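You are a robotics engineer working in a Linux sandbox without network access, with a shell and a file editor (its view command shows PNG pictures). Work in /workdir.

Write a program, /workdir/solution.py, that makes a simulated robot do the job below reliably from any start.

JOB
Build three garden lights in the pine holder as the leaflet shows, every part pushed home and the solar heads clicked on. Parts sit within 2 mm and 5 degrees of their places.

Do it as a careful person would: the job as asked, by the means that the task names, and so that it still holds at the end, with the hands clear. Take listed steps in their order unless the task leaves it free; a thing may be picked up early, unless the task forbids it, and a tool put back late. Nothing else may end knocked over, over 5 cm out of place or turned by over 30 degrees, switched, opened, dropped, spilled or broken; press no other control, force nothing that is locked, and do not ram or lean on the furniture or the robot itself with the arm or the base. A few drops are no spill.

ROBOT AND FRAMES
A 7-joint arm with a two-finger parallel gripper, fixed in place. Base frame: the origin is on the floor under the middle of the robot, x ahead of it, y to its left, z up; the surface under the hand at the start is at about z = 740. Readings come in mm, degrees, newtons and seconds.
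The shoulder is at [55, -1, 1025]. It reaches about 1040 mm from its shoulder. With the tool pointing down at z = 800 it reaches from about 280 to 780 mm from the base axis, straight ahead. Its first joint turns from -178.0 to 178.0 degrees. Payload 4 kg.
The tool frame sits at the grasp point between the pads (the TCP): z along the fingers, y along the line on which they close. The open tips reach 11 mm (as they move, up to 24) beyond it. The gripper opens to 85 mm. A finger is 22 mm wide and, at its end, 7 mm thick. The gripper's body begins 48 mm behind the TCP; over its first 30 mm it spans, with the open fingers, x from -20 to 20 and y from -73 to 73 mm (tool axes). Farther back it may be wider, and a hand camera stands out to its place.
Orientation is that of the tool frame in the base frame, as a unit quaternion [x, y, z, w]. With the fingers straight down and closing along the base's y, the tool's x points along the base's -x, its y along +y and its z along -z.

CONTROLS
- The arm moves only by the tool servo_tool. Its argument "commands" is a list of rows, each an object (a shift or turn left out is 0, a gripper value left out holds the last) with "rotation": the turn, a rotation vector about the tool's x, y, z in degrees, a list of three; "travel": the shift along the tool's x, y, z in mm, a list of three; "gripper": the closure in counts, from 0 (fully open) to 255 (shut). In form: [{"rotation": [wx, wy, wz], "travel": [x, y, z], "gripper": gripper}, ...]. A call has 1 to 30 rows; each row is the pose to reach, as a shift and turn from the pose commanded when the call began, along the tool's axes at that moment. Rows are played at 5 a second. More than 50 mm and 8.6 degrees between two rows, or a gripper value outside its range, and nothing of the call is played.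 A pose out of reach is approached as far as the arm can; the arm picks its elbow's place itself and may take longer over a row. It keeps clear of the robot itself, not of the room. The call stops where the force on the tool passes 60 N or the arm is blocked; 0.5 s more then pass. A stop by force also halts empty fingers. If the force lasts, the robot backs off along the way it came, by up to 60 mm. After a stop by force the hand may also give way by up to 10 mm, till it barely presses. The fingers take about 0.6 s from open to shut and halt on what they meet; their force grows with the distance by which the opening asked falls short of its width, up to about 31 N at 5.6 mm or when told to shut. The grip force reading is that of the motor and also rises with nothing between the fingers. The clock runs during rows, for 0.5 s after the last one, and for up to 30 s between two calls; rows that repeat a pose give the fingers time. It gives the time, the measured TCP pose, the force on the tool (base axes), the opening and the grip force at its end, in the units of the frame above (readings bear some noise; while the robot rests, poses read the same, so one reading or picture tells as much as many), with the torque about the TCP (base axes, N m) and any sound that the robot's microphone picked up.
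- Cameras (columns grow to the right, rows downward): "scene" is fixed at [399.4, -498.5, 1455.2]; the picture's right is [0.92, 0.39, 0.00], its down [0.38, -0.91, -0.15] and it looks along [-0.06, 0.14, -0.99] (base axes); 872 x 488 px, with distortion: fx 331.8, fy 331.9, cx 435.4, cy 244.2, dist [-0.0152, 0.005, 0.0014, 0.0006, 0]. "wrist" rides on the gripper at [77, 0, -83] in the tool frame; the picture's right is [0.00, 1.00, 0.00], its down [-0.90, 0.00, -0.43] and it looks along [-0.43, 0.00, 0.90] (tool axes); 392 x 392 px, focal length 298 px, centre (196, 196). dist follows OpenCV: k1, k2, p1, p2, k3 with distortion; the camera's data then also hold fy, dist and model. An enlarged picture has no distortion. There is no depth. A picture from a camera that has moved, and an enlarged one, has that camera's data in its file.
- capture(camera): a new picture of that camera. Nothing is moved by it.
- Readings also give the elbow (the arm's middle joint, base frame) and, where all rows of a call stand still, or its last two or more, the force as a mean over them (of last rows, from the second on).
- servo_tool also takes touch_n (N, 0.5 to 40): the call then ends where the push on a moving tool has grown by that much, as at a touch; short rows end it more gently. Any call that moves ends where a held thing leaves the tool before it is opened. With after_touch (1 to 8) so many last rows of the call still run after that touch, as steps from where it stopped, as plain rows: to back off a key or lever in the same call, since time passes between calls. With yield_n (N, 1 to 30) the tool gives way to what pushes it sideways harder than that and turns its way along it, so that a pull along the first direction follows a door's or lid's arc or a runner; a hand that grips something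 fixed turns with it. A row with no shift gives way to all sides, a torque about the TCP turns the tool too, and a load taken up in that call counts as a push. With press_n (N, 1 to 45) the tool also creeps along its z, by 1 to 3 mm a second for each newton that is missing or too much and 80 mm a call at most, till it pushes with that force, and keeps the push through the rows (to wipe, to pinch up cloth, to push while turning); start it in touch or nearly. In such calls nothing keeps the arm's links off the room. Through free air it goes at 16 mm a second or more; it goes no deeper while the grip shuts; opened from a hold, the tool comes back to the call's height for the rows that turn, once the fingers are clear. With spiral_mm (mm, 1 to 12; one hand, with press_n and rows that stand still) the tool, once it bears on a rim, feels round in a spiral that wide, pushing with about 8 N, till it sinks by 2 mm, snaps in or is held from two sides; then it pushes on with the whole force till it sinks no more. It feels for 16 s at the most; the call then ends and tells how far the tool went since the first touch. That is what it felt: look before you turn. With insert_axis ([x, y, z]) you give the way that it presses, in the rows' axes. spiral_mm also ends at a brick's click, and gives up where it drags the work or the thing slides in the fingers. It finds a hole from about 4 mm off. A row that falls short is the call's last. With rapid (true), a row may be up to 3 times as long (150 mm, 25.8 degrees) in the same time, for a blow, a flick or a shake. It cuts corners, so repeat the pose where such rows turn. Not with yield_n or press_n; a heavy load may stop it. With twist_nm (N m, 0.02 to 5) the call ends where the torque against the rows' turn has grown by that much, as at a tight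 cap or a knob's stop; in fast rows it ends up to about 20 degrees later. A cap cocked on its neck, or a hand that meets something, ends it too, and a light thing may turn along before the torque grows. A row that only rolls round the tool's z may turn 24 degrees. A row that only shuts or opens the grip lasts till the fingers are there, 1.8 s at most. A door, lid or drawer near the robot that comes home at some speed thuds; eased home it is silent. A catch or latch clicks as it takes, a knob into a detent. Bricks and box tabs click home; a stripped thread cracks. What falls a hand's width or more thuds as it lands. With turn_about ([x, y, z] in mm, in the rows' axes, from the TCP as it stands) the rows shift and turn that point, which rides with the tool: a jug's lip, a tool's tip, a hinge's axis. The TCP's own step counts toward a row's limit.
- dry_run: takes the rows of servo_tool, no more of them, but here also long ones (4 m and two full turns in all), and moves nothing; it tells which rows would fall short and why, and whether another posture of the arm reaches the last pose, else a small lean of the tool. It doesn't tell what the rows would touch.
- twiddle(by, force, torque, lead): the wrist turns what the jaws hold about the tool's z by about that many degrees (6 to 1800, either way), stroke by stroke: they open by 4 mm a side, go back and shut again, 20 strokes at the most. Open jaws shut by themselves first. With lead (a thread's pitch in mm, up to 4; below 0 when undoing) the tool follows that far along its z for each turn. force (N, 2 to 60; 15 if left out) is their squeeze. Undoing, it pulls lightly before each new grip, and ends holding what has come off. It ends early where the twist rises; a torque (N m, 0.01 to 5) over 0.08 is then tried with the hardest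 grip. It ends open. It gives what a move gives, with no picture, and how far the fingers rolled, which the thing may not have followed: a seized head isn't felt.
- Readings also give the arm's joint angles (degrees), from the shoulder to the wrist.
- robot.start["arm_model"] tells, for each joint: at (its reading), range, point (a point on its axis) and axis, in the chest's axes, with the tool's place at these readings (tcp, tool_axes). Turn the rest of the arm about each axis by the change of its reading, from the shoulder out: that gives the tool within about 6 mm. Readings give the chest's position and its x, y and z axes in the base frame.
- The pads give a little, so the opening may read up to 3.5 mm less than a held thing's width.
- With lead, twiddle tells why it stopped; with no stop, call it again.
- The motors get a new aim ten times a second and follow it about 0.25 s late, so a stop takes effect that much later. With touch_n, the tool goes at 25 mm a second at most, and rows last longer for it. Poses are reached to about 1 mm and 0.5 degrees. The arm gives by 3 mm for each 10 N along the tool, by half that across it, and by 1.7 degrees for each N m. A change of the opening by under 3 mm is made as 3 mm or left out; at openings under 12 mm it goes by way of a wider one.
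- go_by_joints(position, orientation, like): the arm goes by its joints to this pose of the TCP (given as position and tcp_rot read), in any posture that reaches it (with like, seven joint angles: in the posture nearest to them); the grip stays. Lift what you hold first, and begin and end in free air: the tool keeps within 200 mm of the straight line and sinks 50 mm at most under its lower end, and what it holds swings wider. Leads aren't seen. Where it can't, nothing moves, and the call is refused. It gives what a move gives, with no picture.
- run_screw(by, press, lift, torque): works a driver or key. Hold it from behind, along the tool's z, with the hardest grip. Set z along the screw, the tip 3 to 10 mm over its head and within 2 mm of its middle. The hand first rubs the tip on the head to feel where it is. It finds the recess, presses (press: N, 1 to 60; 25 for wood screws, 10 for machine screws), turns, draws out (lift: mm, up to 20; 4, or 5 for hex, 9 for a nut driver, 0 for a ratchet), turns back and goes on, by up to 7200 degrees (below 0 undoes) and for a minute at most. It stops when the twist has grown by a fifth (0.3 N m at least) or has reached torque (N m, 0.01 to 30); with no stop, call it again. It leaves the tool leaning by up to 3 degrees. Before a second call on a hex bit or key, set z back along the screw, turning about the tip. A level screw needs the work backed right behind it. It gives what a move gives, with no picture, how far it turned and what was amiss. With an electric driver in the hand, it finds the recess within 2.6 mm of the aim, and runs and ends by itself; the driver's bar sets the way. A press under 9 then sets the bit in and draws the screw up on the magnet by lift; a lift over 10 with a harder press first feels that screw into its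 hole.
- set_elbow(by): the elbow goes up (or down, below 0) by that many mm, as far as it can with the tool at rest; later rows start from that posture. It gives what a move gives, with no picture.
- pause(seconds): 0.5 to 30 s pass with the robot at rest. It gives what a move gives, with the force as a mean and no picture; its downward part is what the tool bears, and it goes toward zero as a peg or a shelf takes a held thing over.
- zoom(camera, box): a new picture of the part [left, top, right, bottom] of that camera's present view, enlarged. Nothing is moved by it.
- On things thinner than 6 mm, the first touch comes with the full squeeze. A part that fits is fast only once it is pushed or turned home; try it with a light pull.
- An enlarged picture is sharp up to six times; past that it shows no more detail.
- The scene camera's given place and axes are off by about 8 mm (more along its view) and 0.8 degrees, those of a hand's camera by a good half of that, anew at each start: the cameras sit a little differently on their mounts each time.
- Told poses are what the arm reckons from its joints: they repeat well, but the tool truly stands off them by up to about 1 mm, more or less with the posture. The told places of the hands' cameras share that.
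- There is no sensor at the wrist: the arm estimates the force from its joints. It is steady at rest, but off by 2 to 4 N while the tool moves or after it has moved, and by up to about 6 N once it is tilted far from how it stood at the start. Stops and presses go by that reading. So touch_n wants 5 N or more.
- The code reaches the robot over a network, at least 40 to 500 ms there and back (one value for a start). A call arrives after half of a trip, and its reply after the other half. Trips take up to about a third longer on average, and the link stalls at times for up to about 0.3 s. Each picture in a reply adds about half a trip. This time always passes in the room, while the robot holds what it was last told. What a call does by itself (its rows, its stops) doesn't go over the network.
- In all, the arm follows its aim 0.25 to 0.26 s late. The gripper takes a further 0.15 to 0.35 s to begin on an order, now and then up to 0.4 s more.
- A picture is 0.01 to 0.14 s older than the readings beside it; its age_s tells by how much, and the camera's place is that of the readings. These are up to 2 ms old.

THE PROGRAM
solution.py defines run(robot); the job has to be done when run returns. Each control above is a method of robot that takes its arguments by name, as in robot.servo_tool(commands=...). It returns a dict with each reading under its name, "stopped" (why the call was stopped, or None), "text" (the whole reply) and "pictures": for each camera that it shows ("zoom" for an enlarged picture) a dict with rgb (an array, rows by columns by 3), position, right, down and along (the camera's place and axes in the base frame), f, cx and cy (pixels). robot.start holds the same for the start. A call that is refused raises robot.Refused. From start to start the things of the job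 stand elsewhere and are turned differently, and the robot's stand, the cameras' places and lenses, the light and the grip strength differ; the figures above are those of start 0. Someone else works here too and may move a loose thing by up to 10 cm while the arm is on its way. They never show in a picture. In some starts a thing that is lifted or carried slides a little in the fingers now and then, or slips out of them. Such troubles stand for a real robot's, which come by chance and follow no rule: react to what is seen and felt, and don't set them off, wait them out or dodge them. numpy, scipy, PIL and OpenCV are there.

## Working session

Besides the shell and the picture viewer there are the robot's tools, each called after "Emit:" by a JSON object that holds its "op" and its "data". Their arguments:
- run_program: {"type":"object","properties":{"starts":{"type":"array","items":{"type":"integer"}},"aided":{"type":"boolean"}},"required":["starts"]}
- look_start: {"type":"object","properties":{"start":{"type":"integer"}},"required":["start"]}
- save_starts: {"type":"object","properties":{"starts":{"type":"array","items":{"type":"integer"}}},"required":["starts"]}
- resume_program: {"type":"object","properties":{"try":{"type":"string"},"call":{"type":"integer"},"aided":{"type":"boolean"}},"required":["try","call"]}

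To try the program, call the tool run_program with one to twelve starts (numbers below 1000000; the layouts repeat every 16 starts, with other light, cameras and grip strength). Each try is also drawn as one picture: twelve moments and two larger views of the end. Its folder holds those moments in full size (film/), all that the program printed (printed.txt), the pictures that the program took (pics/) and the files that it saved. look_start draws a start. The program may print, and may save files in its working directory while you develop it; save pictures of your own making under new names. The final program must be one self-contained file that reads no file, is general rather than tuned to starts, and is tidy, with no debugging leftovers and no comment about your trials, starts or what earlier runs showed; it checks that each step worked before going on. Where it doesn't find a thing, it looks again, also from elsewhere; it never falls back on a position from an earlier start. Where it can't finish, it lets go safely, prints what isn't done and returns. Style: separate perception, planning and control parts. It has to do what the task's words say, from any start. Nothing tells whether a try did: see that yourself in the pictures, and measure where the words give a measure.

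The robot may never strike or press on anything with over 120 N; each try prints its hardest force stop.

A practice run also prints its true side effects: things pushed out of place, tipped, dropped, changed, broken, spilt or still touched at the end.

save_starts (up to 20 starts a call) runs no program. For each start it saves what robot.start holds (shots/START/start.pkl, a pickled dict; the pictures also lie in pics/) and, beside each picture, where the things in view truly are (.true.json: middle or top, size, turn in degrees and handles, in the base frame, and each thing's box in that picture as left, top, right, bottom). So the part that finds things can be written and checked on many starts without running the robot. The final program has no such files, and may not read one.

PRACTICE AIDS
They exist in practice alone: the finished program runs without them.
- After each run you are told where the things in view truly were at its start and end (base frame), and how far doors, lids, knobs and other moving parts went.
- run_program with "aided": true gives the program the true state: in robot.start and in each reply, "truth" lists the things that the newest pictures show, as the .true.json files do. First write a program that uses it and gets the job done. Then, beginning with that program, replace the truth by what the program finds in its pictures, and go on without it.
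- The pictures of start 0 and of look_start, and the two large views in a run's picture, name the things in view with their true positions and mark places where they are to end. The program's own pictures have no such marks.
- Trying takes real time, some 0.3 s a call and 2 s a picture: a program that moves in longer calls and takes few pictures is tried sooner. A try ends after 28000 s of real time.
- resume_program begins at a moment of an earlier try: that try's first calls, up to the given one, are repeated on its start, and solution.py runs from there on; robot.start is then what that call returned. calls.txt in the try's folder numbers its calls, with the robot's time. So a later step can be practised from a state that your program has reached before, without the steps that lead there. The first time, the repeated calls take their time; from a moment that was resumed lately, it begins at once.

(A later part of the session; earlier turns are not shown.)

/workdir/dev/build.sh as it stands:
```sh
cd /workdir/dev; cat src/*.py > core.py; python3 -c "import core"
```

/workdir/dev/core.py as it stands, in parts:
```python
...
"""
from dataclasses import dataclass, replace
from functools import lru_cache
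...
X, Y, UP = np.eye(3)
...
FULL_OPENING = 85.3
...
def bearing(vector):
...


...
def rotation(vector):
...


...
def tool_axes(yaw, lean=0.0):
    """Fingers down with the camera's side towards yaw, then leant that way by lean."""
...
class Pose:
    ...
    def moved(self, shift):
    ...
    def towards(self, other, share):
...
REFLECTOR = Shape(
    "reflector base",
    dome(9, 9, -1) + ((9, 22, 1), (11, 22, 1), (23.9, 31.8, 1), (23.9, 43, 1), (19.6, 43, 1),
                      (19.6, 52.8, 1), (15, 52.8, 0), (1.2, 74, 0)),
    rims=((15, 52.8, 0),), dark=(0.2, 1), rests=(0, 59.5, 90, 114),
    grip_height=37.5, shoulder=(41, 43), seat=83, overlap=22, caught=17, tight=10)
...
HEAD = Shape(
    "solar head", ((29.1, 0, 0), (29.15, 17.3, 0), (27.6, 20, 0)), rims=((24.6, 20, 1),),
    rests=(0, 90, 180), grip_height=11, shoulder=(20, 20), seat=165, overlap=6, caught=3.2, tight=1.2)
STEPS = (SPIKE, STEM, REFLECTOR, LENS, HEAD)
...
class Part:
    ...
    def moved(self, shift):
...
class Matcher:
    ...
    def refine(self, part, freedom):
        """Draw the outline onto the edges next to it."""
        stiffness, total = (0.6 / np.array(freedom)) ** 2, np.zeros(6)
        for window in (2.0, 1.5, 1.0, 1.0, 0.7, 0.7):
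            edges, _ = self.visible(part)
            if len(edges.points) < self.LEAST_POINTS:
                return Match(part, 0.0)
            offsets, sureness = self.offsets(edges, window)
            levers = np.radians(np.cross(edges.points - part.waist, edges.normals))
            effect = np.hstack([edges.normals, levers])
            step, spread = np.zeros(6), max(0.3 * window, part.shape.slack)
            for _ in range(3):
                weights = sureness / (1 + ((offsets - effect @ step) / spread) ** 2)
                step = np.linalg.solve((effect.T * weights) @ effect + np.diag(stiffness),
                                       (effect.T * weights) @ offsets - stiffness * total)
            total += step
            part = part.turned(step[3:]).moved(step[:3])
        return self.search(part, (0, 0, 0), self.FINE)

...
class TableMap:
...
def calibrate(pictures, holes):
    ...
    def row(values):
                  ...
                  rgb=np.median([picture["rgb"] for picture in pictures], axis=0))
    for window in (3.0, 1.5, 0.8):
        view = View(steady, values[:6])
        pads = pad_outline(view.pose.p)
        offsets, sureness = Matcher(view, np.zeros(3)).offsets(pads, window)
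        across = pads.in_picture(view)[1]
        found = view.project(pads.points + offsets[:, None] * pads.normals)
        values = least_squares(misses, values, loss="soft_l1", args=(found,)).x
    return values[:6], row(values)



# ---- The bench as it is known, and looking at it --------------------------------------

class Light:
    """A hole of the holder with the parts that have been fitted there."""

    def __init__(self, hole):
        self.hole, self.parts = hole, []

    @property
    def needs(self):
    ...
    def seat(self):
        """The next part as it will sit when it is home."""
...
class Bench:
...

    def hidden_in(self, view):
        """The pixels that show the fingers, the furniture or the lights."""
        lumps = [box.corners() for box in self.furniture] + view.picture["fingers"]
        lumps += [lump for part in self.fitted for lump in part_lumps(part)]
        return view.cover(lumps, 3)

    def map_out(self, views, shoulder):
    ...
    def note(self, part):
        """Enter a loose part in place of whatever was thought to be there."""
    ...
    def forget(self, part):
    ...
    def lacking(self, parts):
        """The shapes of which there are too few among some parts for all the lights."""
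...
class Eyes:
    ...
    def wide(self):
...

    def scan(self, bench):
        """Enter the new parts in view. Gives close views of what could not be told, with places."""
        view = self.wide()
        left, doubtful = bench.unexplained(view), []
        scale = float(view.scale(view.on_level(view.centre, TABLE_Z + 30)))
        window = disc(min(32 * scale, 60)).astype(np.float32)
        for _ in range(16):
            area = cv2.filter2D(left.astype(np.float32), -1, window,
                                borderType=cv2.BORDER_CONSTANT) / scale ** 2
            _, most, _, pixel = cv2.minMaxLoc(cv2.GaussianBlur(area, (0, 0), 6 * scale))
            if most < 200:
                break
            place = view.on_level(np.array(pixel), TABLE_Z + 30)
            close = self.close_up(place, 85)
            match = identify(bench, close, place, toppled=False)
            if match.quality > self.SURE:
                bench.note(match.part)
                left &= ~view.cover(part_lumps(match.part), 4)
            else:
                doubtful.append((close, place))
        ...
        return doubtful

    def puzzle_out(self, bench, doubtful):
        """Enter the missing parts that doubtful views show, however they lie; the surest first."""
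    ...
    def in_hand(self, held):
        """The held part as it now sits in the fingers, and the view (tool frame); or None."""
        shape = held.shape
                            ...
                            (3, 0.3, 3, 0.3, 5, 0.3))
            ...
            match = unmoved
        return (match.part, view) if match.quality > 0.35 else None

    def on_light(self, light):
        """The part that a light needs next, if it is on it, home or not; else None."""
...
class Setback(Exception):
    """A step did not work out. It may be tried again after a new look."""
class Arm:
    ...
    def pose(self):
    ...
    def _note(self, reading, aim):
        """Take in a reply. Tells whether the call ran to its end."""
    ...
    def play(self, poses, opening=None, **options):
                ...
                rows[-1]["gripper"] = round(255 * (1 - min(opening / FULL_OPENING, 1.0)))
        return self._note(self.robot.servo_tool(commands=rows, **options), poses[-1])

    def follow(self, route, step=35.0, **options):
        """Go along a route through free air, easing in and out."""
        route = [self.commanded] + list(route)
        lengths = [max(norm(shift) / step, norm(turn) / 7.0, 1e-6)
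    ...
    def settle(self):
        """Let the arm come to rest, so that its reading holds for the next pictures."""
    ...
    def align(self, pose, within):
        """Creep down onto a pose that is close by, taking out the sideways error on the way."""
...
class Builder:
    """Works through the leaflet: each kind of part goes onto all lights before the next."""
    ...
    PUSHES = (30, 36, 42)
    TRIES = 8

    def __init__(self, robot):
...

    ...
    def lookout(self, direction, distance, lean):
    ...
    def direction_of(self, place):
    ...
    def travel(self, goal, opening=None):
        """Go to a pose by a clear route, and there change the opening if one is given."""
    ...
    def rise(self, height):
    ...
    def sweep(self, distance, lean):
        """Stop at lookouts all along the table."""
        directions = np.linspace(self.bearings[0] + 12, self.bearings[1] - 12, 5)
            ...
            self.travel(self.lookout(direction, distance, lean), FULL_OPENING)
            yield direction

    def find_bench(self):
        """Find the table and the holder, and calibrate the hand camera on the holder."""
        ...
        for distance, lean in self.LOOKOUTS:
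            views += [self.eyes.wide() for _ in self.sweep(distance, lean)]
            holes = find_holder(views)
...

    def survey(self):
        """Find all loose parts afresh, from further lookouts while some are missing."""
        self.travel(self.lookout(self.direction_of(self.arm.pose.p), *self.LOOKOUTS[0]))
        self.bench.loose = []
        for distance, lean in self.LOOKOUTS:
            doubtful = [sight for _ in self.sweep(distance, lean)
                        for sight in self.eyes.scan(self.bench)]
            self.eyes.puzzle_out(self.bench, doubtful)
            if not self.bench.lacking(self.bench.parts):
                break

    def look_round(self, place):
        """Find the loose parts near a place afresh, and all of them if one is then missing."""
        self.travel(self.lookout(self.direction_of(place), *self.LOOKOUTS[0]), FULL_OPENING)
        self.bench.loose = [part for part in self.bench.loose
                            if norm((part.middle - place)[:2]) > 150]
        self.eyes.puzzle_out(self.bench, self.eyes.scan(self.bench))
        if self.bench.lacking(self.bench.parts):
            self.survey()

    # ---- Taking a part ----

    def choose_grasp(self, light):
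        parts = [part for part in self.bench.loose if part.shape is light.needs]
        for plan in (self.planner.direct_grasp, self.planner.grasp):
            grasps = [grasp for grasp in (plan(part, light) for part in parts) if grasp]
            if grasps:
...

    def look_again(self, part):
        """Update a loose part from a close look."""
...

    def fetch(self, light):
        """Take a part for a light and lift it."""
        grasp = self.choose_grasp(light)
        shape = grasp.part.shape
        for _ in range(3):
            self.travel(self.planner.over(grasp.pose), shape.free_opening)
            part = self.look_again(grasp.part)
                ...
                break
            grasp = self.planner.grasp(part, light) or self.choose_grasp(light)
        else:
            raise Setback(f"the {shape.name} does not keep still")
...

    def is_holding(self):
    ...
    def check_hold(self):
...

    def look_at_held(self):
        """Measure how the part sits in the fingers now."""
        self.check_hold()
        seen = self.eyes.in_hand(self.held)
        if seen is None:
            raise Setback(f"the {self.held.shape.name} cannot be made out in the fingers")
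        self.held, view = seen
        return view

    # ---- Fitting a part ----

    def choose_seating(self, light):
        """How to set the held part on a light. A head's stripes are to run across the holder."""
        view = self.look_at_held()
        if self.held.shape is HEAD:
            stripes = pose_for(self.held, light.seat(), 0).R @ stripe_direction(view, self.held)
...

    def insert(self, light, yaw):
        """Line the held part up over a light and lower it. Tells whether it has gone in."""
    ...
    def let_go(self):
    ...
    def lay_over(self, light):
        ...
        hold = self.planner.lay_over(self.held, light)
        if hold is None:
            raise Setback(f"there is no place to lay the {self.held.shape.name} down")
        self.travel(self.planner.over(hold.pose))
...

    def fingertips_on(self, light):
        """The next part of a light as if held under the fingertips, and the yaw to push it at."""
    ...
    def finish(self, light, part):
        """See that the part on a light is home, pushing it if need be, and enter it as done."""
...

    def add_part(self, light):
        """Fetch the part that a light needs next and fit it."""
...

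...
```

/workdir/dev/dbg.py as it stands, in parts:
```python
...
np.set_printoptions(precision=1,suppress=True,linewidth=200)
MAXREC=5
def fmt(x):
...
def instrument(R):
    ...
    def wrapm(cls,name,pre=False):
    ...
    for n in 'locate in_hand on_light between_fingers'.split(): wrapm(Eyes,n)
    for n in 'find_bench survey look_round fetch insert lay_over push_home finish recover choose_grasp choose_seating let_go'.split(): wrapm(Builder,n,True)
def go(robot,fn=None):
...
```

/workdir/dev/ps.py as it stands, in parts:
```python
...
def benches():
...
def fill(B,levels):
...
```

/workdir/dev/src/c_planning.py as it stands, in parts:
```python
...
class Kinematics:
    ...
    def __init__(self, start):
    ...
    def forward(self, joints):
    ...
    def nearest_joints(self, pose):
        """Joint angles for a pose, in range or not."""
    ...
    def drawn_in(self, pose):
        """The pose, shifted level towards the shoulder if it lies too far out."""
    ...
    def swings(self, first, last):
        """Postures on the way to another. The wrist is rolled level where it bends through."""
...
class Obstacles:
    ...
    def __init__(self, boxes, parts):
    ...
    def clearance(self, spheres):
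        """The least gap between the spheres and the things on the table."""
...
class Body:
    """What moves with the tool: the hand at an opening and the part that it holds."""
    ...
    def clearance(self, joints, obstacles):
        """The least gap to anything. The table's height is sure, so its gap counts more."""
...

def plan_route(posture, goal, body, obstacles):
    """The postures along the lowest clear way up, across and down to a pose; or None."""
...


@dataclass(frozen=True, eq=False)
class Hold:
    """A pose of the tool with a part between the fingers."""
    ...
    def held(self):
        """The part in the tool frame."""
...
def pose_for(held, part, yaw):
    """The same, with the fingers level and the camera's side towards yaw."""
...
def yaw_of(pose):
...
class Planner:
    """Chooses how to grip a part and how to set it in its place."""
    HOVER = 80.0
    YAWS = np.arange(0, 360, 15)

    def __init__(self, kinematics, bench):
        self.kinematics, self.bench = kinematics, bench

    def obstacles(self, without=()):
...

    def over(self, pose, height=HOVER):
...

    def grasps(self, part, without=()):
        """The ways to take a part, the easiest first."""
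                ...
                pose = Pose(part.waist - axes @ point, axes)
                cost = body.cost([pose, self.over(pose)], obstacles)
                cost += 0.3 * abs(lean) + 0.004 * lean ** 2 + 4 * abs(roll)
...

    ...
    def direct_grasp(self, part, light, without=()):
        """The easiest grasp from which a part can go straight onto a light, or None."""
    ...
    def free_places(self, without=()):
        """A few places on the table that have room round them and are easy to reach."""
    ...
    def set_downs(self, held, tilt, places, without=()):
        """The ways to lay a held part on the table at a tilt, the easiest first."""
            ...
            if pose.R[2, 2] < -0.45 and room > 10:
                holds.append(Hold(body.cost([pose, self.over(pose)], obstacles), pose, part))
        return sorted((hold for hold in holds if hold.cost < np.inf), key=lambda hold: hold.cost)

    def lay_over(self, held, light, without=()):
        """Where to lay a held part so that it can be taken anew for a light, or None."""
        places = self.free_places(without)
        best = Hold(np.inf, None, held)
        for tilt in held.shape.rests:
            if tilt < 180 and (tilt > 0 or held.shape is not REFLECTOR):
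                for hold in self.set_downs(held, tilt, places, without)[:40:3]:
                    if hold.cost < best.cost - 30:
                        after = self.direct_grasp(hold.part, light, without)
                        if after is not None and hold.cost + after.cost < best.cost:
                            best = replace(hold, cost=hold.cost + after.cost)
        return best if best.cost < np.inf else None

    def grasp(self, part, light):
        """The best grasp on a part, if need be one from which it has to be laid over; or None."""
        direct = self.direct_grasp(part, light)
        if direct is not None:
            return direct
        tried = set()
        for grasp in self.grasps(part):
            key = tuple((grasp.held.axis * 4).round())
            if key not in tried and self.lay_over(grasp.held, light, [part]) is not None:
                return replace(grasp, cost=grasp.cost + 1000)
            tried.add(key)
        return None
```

View /workdir/runs/015_start22/pics/000_scene.png

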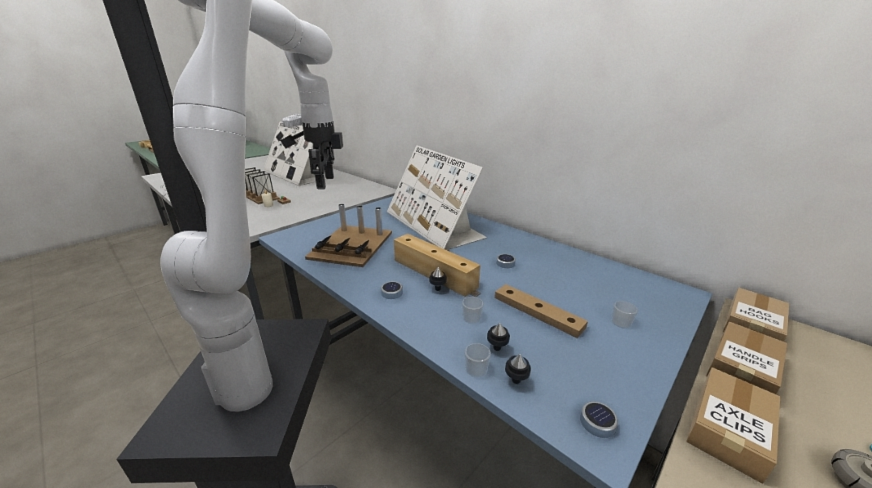

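```bash
cd /workdir/dev
python3 - <<'EOF'
def sub(p,*pairs):
    s=open(p).read()
    for a,b in pairs:
        assert s.count(a)==1,(p,a,s.count(a))
        s=s.replace(a,b)
    open(p,'w').write(s)
def between(p,a,b,new):
    s=open(p).read();i=s.index(a);j=s.index(b,i) if b else len(s)
    open(p,'w').write(s[:i]+new+s[j:])
open('ed.py','w').write('''def sub(p,*pairs):
    s=open(p).read()
    for a,b in pairs:
        assert s.count(a)==1,(p,a,s.count(a))
        s=s.replace(a,b)
    open(p,'w').write(s)
def between(p,a,b,new):
    s=open(p).read();i=s.index(a);j=s.index(b,i) if b else len(s)
    open(p,'w').write(s[:i]+new+s[j:])
A,B,C,D,E=['/workdir/dev/src/'+n+'.py' for n in 'a_geometry b_perception c_planning d_control e_job'.split()]
''')
from ed import *
sub(A,("from dataclasses import","from collections import Counter\nfrom copy import copy\nfrom dataclasses import"))
sub(B,('''    def __init__(self, hole):
        self.hole, self.parts = hole, []
''','''    def __init__(self, hole, parts=()):
        self.hole, self.parts = hole, list(parts)
'''),
('''    def hidden_in(self, view):
''','''    def ahead(self, shape):
        """The bench as it will be when the turn of a shape has come."""
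        bench = copy(self)
        bench.lights = [Light(light.hole, light.parts) for light in self.lights]
        for light in bench.lights:
            while len(light.parts) < STEPS.index(shape):
                light.parts.append(light.seat())
        return bench

    def distance_to_lights(self, place):
        return min(norm((place - light.hole)[:2]) for light in self.lights)

    def hidden_in(self, view):
'''),
("    return values[:6], row(values)\n\n\n\n","    return values[:6], row(values)\n\n\n"),
('''    def scan(self, bench):
        """Enter the new parts in view. Gives close views of what could not be told, with places."""
        view = self.wide()
''','''    def scan(self, bench, view):
        """Enter the new parts in the present wide view. Gives the doubtful close views and places."""
'''),
('''        """The held part as it now sits in the fingers, and the view (tool frame); or None."""''',
 '''        """The held part as it now sits in the fingers or None, and the view (tool frame)."""'''),
("        return (match.part, view) if match.quality > 0.35 else None","        return match.part if match.quality > 0.35 else None, view"))
between(C,"    def lay_over(self, held, light",None,'''    def lay_over(self, held, light, without=()):
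        """Where best to lay a held part down, so that it can be taken anew for a light."""
        later = Planner(self.kinematics, self.bench.ahead(held.shape))
        light = later.bench.lights[self.bench.lights.index(light)]
        places = later.free_places(without)
        best = Hold(np.inf, None, held)
        for tilt in held.shape.rests:
            if tilt > 0 or held.shape is not REFLECTOR:
                for hold in self.set_downs(held, tilt, places, without)[:40:3]:
                    if hold.cost < best.cost - 30:
                        after = later.direct_grasp(hold.part, light, without)
                        cost = hold.cost + (after.cost if after else self.DEAD_END)
                        if cost < best.cost:
                            best = replace(hold, cost=cost)
        return best

    def roundabout_grasp(self, part, light):
        """The easiest grasp from which a part can be laid over for a light, or None."""
        tried = set()
        for grasp in self.grasps(part):
            key = tuple((grasp.held.axis * 4).round())
            if key not in tried and self.lay_over(grasp.held, light, [part]).cost < self.DEAD_END:
                return grasp
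            tried.add(key)
        return None

    def will_be_hemmed_in(self, part):
        """Whether the lights will leave no good grasp on a part by the time that it is needed."""
        later = Planner(self.kinematics, self.bench.ahead(part.shape))
        return (self.bench.distance_to_lights(part.middle) < self.CLOSE
                and all(grasp.cost > 70 for grasp in later.grasps(part)))

    def next_grasp(self, light):
        """What to take next for a light, or None. Parts close to the lights go first."""
        parts = [part for part in self.bench.loose if part.shape is light.needs]
        in_danger = [part for part in self.bench.loose
                     if part not in parts and self.will_be_hemmed_in(part)]
        for plan, choice in ((self.roundabout_grasp, in_danger), (self.direct_grasp, parts),
                             (self.roundabout_grasp, parts)):
            grasps = [grasp for grasp in (plan(part, light) for part in choice) if grasp]
            if grasps:
                return min(grasps, key=lambda grasp: (
                    min(self.bench.distance_to_lights(grasp.part.middle), self.CLOSE), grasp.cost))
        return None

    def next_light(self):
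        """Of the lights that are least far on, the one farthest from the parts that they need."""
        def rank(light):
            places = [part.middle for part in self.bench.loose if part.shape is light.needs]
            return len(light.parts), -sum(norm(light.hole - place) for place in places)

        return min(self.bench.lights, key=rank)
''')
sub(C,('''    HOVER = 80.0
''','''    HOVER = 80.0
    CLOSE = 110.0           # within this of a light, the light is in the hand's way
    DEAD_END = 1000.0       # the cost of laying a part so that it cannot go straight on
'''))
sub(D,('''        return self._note(self.robot.servo_tool(commands=rows, **options), poses[-1])
''','''        try:
            return self._note(self.robot.servo_tool(commands=rows, **options), poses[-1])
        except self.robot.Refused as refusal:
            raise Setback("a move was refused") from refusal
'''))
between(E,"    def survey(self):","    def look_again(self","""    def survey(self):
        \"\"\"Find all loose parts afresh, from further lookouts while some are missing.\"\"\"
        self.travel(self.lookout(self.direction_of(self.arm.pose.p), *self.LOOKOUTS[0]))
        self.bench.loose = []
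        for distance, lean in self.LOOKOUTS:
            views, doubtful = [], []
            for view in self.sweep(distance, lean):
                views.append(view)
                doubtful += self.eyes.scan(self.bench, view)
            self.eyes.puzzle_out(self.bench, doubtful)
            if not self.bench.lacking(self.bench.parts):
                break
            self.bench.map_out(views, self.kinematics.shoulder)

    def look_round(self, place):
        \"\"\"Find the loose parts near a place afresh, and all of them if one is then missing.\"\"\"
        self.travel(self.lookout(self.direction_of(place), *self.LOOKOUTS[0]), FULL_OPENING)
        self.bench.loose = [part for part in self.bench.loose
                            if norm((part.middle - place)[:2]) > 150]
        self.eyes.puzzle_out(self.bench, self.eyes.scan(self.bench, self.eyes.wide()))
        if self.bench.lacking(self.bench.parts):
            self.survey()

    # ---- Taking a part ----

""")
sub(E,('"""Stop at lookouts all along the table."""','"""Stop at lookouts all along the table and give the view from each."""'),
("            yield direction\n","            yield self.eyes.wide()\n"),
("views += [self.eyes.wide() for _ in self.sweep(distance, lean)]","views += self.sweep(distance, lean)"),
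('''        grasp = self.choose_grasp(light)
        shape = grasp.part.shape
        for _ in range(3):
''','''        for _ in range(3):
            grasp = self.planner.next_grasp(light)
            if grasp is None:
                raise Setback(f"no {light.needs.name} can be taken")
            shape = grasp.part.shape
'''),
("            grasp = self.planner.grasp(part, light) or self.choose_grasp(light)\n",""),
("    TRIES = 8\n","    TRIES = 14              # for each part, the looks after setbacks counted in\n"))
between(E,"    def look_at_held(self):","        if self.held.shape is HEAD:",'''    def look_at_held(self):
        """Measure how the part sits in the fingers now. Gives the view if it was made out."""
        self.check_hold()
        seen, view = self.eyes.in_hand(self.held)
        self.held = seen or self.held
        return view if seen else None

    # ---- Fitting a part ----

    def choose_seating(self, light):
        """How to set the held part on a light. A head's stripes are to run across the holder."""
        view = self.look_at_held()
''')
sub(E,("        if self.held.shape is HEAD:","        if self.held.shape is HEAD and view is not None:"),
('''            self.look_at_held()
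            self.arm.align(pose_for(self.held, start.moved(nudge), yaw),''','''            if self.look_at_held() is None:
                break
            self.arm.align(pose_for(self.held, start.moved(nudge), yaw),'''),
('''        if hold is None:
            raise Setback(f"there is no place''','''        if hold.cost == np.inf:
            raise Setback(f"there is no place'''))
between(E,"    def add_part(self, light):",None,'''    def inspect(self, light):
        """Look at a light from close by for the part that it needs next."""
        tips, yaw = self.fingertips_on(light)
        lift = light.needs.overlap + 60
        self.travel(pose_for(tips, light.seat(), yaw).moved(lift * UP), FULL_OPENING)
        return self.eyes.on_light(light)

    def add_part(self, light):
        """Fetch a part and fit it on a light, or lay it where it can be taken better."""
        if self.held is None:
            self.fetch(light)
        seating = self.choose_seating(light) if self.held.shape is light.needs else None
        self.arm.snapped = False
        if seating is None or seating.cost == np.inf:
            self.lay_over(light)
        elif self.insert(light, yaw_of(seating.pose)):
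            self.let_go()
            self.finish(light, self.eyes.on_light(light))
        else:
            self.lay_over(light)
            if light.parts:
                light.parts.pop()
                self.finish(light, self.inspect(light))

    # ---- The whole job ----

    def advance(self):
        if self.bench is None:
            self.find_bench()
            self.survey()
        else:
            self.add_part(self.planner.next_light())

    def recover(self):
        """After a setback, see what the hand holds, what is on a light by it and how things lie."""
        self.arm.settle()
        if self.bench is None or self.is_holding():
            return
        self.held, place = None, self.arm.pose.p
        self.rise(np.clip(1100 - place[2], 1, self.planner.HOVER))
        for light in self.bench.lights:
            if light.needs is not None and norm((place - light.hole)[:2]) < 45:
                part = self.inspect(light)
                if part is not None:
                    return self.finish(light, part)
        self.look_round(place)

    def withdraw(self):
        """Put down whatever is still held and take the hand clear of the work."""
        if self.is_holding():
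            self.lay_over(self.planner.next_light())
        self.travel(self.lookout(self.direction_of(self.arm.pose.p), *self.LOOKOUTS[-1]),
                    FULL_OPENING)

    def undone(self):
        """A line for each part that is not on its light yet."""
        counts = [len(light.parts) for light in self.bench.lights] if self.bench else [0] * 3
        return [f"the {shape.name} of light {number}"
                for number, count in enumerate(counts, 1) for shape in STEPS[count:]]

    def attempt(self, step):
        """Take a step. Tells whether it worked."""
        try:
            step()
        except Setback as setback:
            print(f"Setback: {setback}.")
            return False
        return True

    def build(self):
        tries, worked = Counter(), True
        while self.undone() and tries[len(self.undone())] < self.TRIES:
            tries[len(self.undone())] += 1
            worked = self.attempt(self.advance if worked else self.recover)
        if not any(self.attempt(self.withdraw) for _ in range(3)):
            print("Not done: the hand is not clear of the work.")
        print(f"Not done: {', '.join(self.undone())}." if self.undone() else "The lights are built.")


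def run(robot):
    Builder(robot).build()
''')
sub('dbg.py',("choose_grasp choose_seating let_go'.split(): wrapm(Builder,n,True)","choose_seating let_go inspect withdraw travel_'.split(): wrapm(Builder,n,True)\n    wrapm(Planner,'next_grasp')"),("MAXREC=5","MAXREC=7"))
EOF
sh build.sh; cat > ps2.py <<'EOF'
"""offline: the whole sequence"""
from ps import *
for n,B,K in benches():
    if len(sys.argv)>1 and str(n) not in sys.argv[1:]: continue
    P=Planner(K,B);out=[];t0=time.time();q=K.nearest_joints(Pose(np.array([*B.holder.pose.p[:2],1170]),tool_axes(bearing(B.holder.pose.p-K.shoulder),30)));mg=99
    def go(goal,op,held=None):
        global q,mg
        body=Body(K,op,held);ob=P.obstacles();r=plan_route(q,goal,body,ob)
        if r is None: out.append('NOROUTE');return
        r=[q]+r;mg=min(mg,min(body.clearance(j,ob) for a,b in zip(r,r[1:]) for j in np.linspace(a,b,8)));q=r[-1]
    for _ in range(22):
        light=P.next_light()
        if light.needs is None: break
        g=P.next_grasp(light)
        if g is None: out.append('NONE');break
        s=g.part.shape;go(P.over(g.pose),s.free_opening);B.forget(g.part)
        se=P.seating(g.held,light) if s is light.needs else None
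        if se is None or se.cost==np.inf:
            h=P.lay_over(g.held,light);out.append(f'[lay {s.name[-4:]} g{g.cost:.0f} {dbg.fmt(h)}]');go(P.over(h.pose),s.width,g.held);B.note(h.part)
        else:
            out.append(f'{g.cost:.0f}/{se.cost:.0f}');go(pose_for(g.held,light.seat().moved((s.overlap+21)*UP),yaw_of(se.pose)),s.width,g.held);light.parts.append(light.seat());q=K.nearest_joints(se.pose.moved(80*UP))
    print(n,*out,f'gap{mg:.0f} {time.time()-t0:.0f}s',flush=True)
EOF
export OMP_NUM_THREADS=1 OPENBLAS_NUM_THREADS=1; (python3 ps2.py 0 1 2 3 4 5 6 7 > /tmp/p1.txt 2>&1 &) ; python3 ps2.py 8 9 10 11 12 13 14 15 > /tmp/p2.txt 2>&1; sleep 20; cat /tmp/p1.txt /tmp/p2.txt
```

```text
0 93/64 94/61 95/60 1/0 1/0 0/0 0/0 12/2 60/2 24/3 0/0 3/0 5/0 1/1 3/0 gap15 17s
1 96/67 100/75 97/72 0/0 0/0 3/0 0/0 3/0 16/5 6/0 0/0 0/0 26/6 0/0 1/0 gap8 17s
2 97/74 97/72 97/61 1/0 1/0 0/0 9/0 5/1 7/2 0/0 0/0 0/0 7/0 0/0 3/0 gap18 16s
3 94/58 94/68 94/68 1/0 3/0 6/1 1/0 1/0 15/3 9/1 0/0 0/0 3/1 3/0 14/4 gap20 14s
4 88/55 89/63 89/63 3/0 3/0 6/1 4/0 0/0 8/1 24/6 0/0 7/1 47/4 NOROUTE 1/0 1/0 gap8 19s
5 88/62 89/64 89/51 0/0 0/0 3/0 14/2 0/0 17/5 42/6 NOROUTE 15/3 0/0 1/1 1/0 3/0 gap12 19s
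6 91/62 92/59 93/59 4/1 3/0 4/0 26/3 1/0 0/0 0/0 0/0 15/4 1/0 1/1 7/1 gap19 14s
7 [lay base g19 <hold c27 <[653.8 -61.4 769.8] yaw75 lean-45> <base m[652.  -68.  763.2] t59.5 y75>>] 91/59 91/58 91/58 4/1 1/0 0/0 15/3 18/6 46/24 0/0 3/0 6/1 3/0 3/0 7/1 gap20 15s
8 93/65 94/60 93/65 1/0 1/0 0/0 0/0 15/4 [lay base g12 <hold c28 <[ 146.4 -518.   769.9] yaw-75 lean48> <base m[ 148.  -524.   763.9] t90.0 y-75>>] 28/18 0/0 0/0 20/5 1/1 3/0 6/1 gap18 15s
9 94/66 94/68 95/70 3/0 4/0 6/1 0/0 0/0 7/1 6/0 0/0 4/0 14/4 NOROUTE 0/0 1/1 gap15 16s
10 92/59 95/55 94/67 1/0 2/0 3/0 0/0 0/0 0/0 7/0 0/0 6/1 22/6 2/0 3/0 gap12 18s
11 95/62 96/68 94/67 3/0 6/1 10/2 10/2 0/0 3/0 0/0 0/0 0/0 9/2 0/0 1/1 gap18 18s
12 94/56 103/77 95/71 1/0 0/0 3/0 8/1 3/0 0/0 0/0 1/0 3/0 1/0 1/0 1/0 gap16 15s
13 94/71 97/70 101/78 0/0 0/0 0/0 34/3 0/0 11/3 0/0 0/0 3/0 1/0 1/0 3/0 gap19 13s
14 93/62 99/71 98/70 0/0 0/0 3/0 29/7 3/0 49/1 0/0 0/0 1/0 1/0 1/0 3/0 gap17 16s
15 97/73 97/72 112/88 1/0 1/0 0/0 16/0 0/0 11/3 16/4 0/0 0/0 4/0 7/1 7/1 gap11 15s
```

```bash
cd /workdir/dev; python3 - <<'EOF'
from ed import *
sub('ps2.py',("        if r is None: out.append('NOROUTE');return","""        if r is None:
            out.append('NOROUTE');st=K.forward(q);print(dbg.fmt(st),dbg.fmt(goal),held is not None,[round(body.clearance(K.nearest_joints(st.moved(h*UP)),ob)) for h in range(-80,240,20)],round(body.clearance(K.nearest_joints(goal),ob)));return"""))
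EOF
python3 ps2.py 4 5 9
```

```text
<[516.5 439.  844.3] yaw45 lean-14> <[ 386.   470.7 1032.5] yaw135 lean-14> True [-12, 10, 10, 10, 8, 8, 8, 13, 16, 10, 2, -4, -10, -1, 15, 30] 20
4 88/55 89/63 89/63 3/0 3/0 6/1 4/0 0/0 8/1 24/6 0/0 7/1 47/4 NOROUTE 1/0 1/0 gap8 17s
<[545.7 -91.4 865.6] yaw0 lean35> <[ 600.5   59.9 1039.9] yaw0 lean35> True [-11, -2, -1, 1, 4, 23, 16, 16, 16, 16, 16, 21, 22, 34, 51, 69] 20
5 88/62 89/64 89/51 0/0 0/0 3/0 14/2 0/0 17/5 42/6 NOROUTE 15/3 0/0 1/1 1/0 3/0 gap12 17s
<[ 486.8 -471.4  844.2] yaw-30 lean-14> <[ 541.  -314.2 1031.6] yaw45 lean-14> True [-13, 14, 14, 14, 15, 22, 22, 23, 23, 17, 12, 6, 0, 3, 16, 31] 20
9 94/66 94/68 95/70 3/0 4/0 6/1 0/0 0/0 7/1 6/0 0/0 4/0 14/4 NOROUTE 0/0 1/1 gap15 15s
```

```bash
cd /workdir/dev; python3 - <<'EOF'
from ed import *
between(C,"def plan_route(","@dataclass(frozen=True, eq=False)\nclass Hold",'''class Route:
    """A way by the joints from a posture through some poses, with the gaps along it."""
    STEP = np.array([1.2, 1.2, 2.0, 1.5, 3.0, 2.5, 6.0])

    def __init__(self, posture, stops, body, obstacles):
        kinematics = body.kinematics
        self.stops, self.postures = stops, [posture]
        for stop in stops:
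            joints = kinematics.nearest_joints(kinematics.drawn_in(stop))
            joints = np.clip(joints, -kinematics.limits - 2, kinematics.limits + 2)
            self.postures += kinematics.swings(self.postures[-1], joints)
        self.gaps = np.array([
            body.clearance(joints, obstacles) for a, b in zip(self.postures, self.postures[1:])
            for joints in np.linspace(a, b, int(np.max(np.abs(b - a) / self.STEP)) + 2)])
        self.risk = np.exp(-self.gaps / 3).sum()

    def keeps(self, gap):
        """Whether it keeps so far from everything, or about as far as its ends do."""
        return self.gaps.min() >= min(self.gaps[0], self.gaps[-1], gap) - 2.0


def plan_route(posture, goal, body, obstacles):
    """The postures along a clear way to a pose, or None.

    The lowest clear way up, across and down is taken. Failing that, the highest one is bent
    here and there for as long as that helps.
    """
    start = body.kinematics.forward(posture)
    low, high = sorted((start.p[2], goal.p[2]))
    for height in np.arange(low, max(high, 1130) + 36, 35):
        tops = [end.moved((height - end.p[2]) * UP) for end in (start, goal) if height > end.p[2]]
        route = Route(posture, tops + [goal], body, obstacles)
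        if route.keeps(25):
            return route.postures[1:]
    stops = [start.towards(tops[0], 0.3), *tops, goal.towards(tops[1], 0.3), goal]
    route, dice = Route(posture, stops, body, obstacles), np.random.default_rng(0)
    for index in [0, 1, 2, 3] * 40:
        if route.keeps(15):
            break
        stops = list(route.stops)
        stops[index] = Pose(stops[index].p + dice.normal(0, 20, 3),
                            rotation(dice.normal(0, 7, 3)) @ stops[index].R)
        route = min(route, Route(posture, stops, body, obstacles), key=lambda way: way.risk)
    return route.postures[1:] if route.keeps(5) else None


''')
sub(C,("cost = body.cost([pose, self.over(pose)], obstacles)","cost = body.cost(self.way_up(pose), obstacles)"),
("Hold(body.cost([pose, self.over(pose)], obstacles), pose, part)","Hold(body.cost(self.way_up(pose), obstacles), pose, part)"),
('''    def grasps(self, part''','''    def way_up(self, pose):
        return [pose, self.over(pose, self.HOVER / 2), self.over(pose)]

    def grasps(self, part'''))
sub('ps2.py',("r=plan_route(q,goal,body,ob)\n","t=time.time();r=plan_route(q,goal,body,ob)\n        if time.time()-t>1.2: out.append(f'(t{time.time()-t:.0f})')\n"))
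EOF
sh build.sh; cat > ps2.sh <<'EOF'
export OMP_NUM_THREADS=1 OPENBLAS_NUM_THREADS=1; python3 ps2.py 0 1 2 3 4 5 6 7 > /tmp/p1.txt 2>&1 & python3 ps2.py 8 9 10 11 12 13 14 15 > /tmp/p2.txt 2>&1; wait; cat /tmp/p1.txt /tmp/p2.txt
EOF
sh ps2.sh
```

```text
0 93/64 94/61 95/60 1/0 1/0 0/0 0/0 12/2 60/2 28/4 0/0 3/0 5/0 1/1 3/0 gap15 21s
1 96/67 100/75 97/72 0/0 0/0 3/0 0/0 3/0 16/5 6/0 0/0 0/0 26/6 0/0 1/0 gap13 23s
2 97/74 98/61 115/81 1/0 1/0 0/0 9/0 5/1 7/2 0/0 0/0 0/0 7/0 0/0 3/0 gap18 20s
3 94/58 94/68 94/68 1/0 3/0 6/1 1/0 1/0 15/3 9/1 0/0 0/0 3/1 3/0 14/4 gap20 17s
4 88/55 89/63 89/63 3/0 3/0 6/1 4/0 0/0 8/1 24/6 0/0 7/1 47/4 1/0 1/0 gap7 22s
5 88/62 89/64 89/51 0/0 0/0 3/0 14/2 0/0 17/5 42/6 15/3 0/0 1/1 1/0 3/0 gap4 23s
6 91/62 92/59 93/59 4/1 3/0 4/0 31/5 1/0 0/0 0/0 0/0 15/4 1/0 1/1 7/1 gap20 15s
7 [lay base g19 <hold c27 <[653.8 -61.4 769.8] yaw75 lean-45> <base m[652.  -68.  763.2] t59.5 y75>>] 91/59 91/58 91/58 4/1 1/0 0/0 15/3 18/6 46/24 0/0 3/0 6/1 3/0 3/0 7/1 gap20 20s
8 93/65 94/60 93/65 1/0 1/0 0/0 0/0 15/4 [lay base g12 <hold c28 <[ 146.4 -518.   769.9] yaw-75 lean48> <base m[ 148.  -524.   763.9] t90.0 y-75>>] 28/18 0/0 0/0 20/5 1/1 3/0 6/1 gap19 18s
9 94/66 94/68 95/70 3/0 4/0 6/1 0/0 0/0 7/1 6/0 0/0 4/0 14/4 0/0 1/1 gap15 17s
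10 92/59 95/55 94/67 1/0 2/0 3/0 0/0 0/0 0/0 7/0 0/0 6/1 22/6 2/0 3/0 gap18 21s
11 95/62 96/68 94/67 3/0 6/1 10/2 10/2 0/0 3/0 0/0 0/0 0/0 9/2 0/0 1/1 gap20 22s
12 94/56 103/77 95/71 1/0 0/0 3/0 8/1 3/0 0/0 0/0 1/0 3/0 1/0 1/0 1/0 gap19 18s
13 94/71 104/82 107/82 0/0 0/0 0/0 34/3 0/0 11/3 0/0 0/0 3/0 1/0 1/0 3/0 gap19 15s
14 93/62 99/71 98/70 0/0 0/0 3/0 29/7 3/0 49/1 0/0 0/0 1/0 1/0 1/0 3/0 gap19 18s
15 107/80 104/77 116/99 1/0 1/0 0/0 16/0 0/0 11/3 16/4 0/0 0/0 4/0 7/1 7/1 gap11 17s
```

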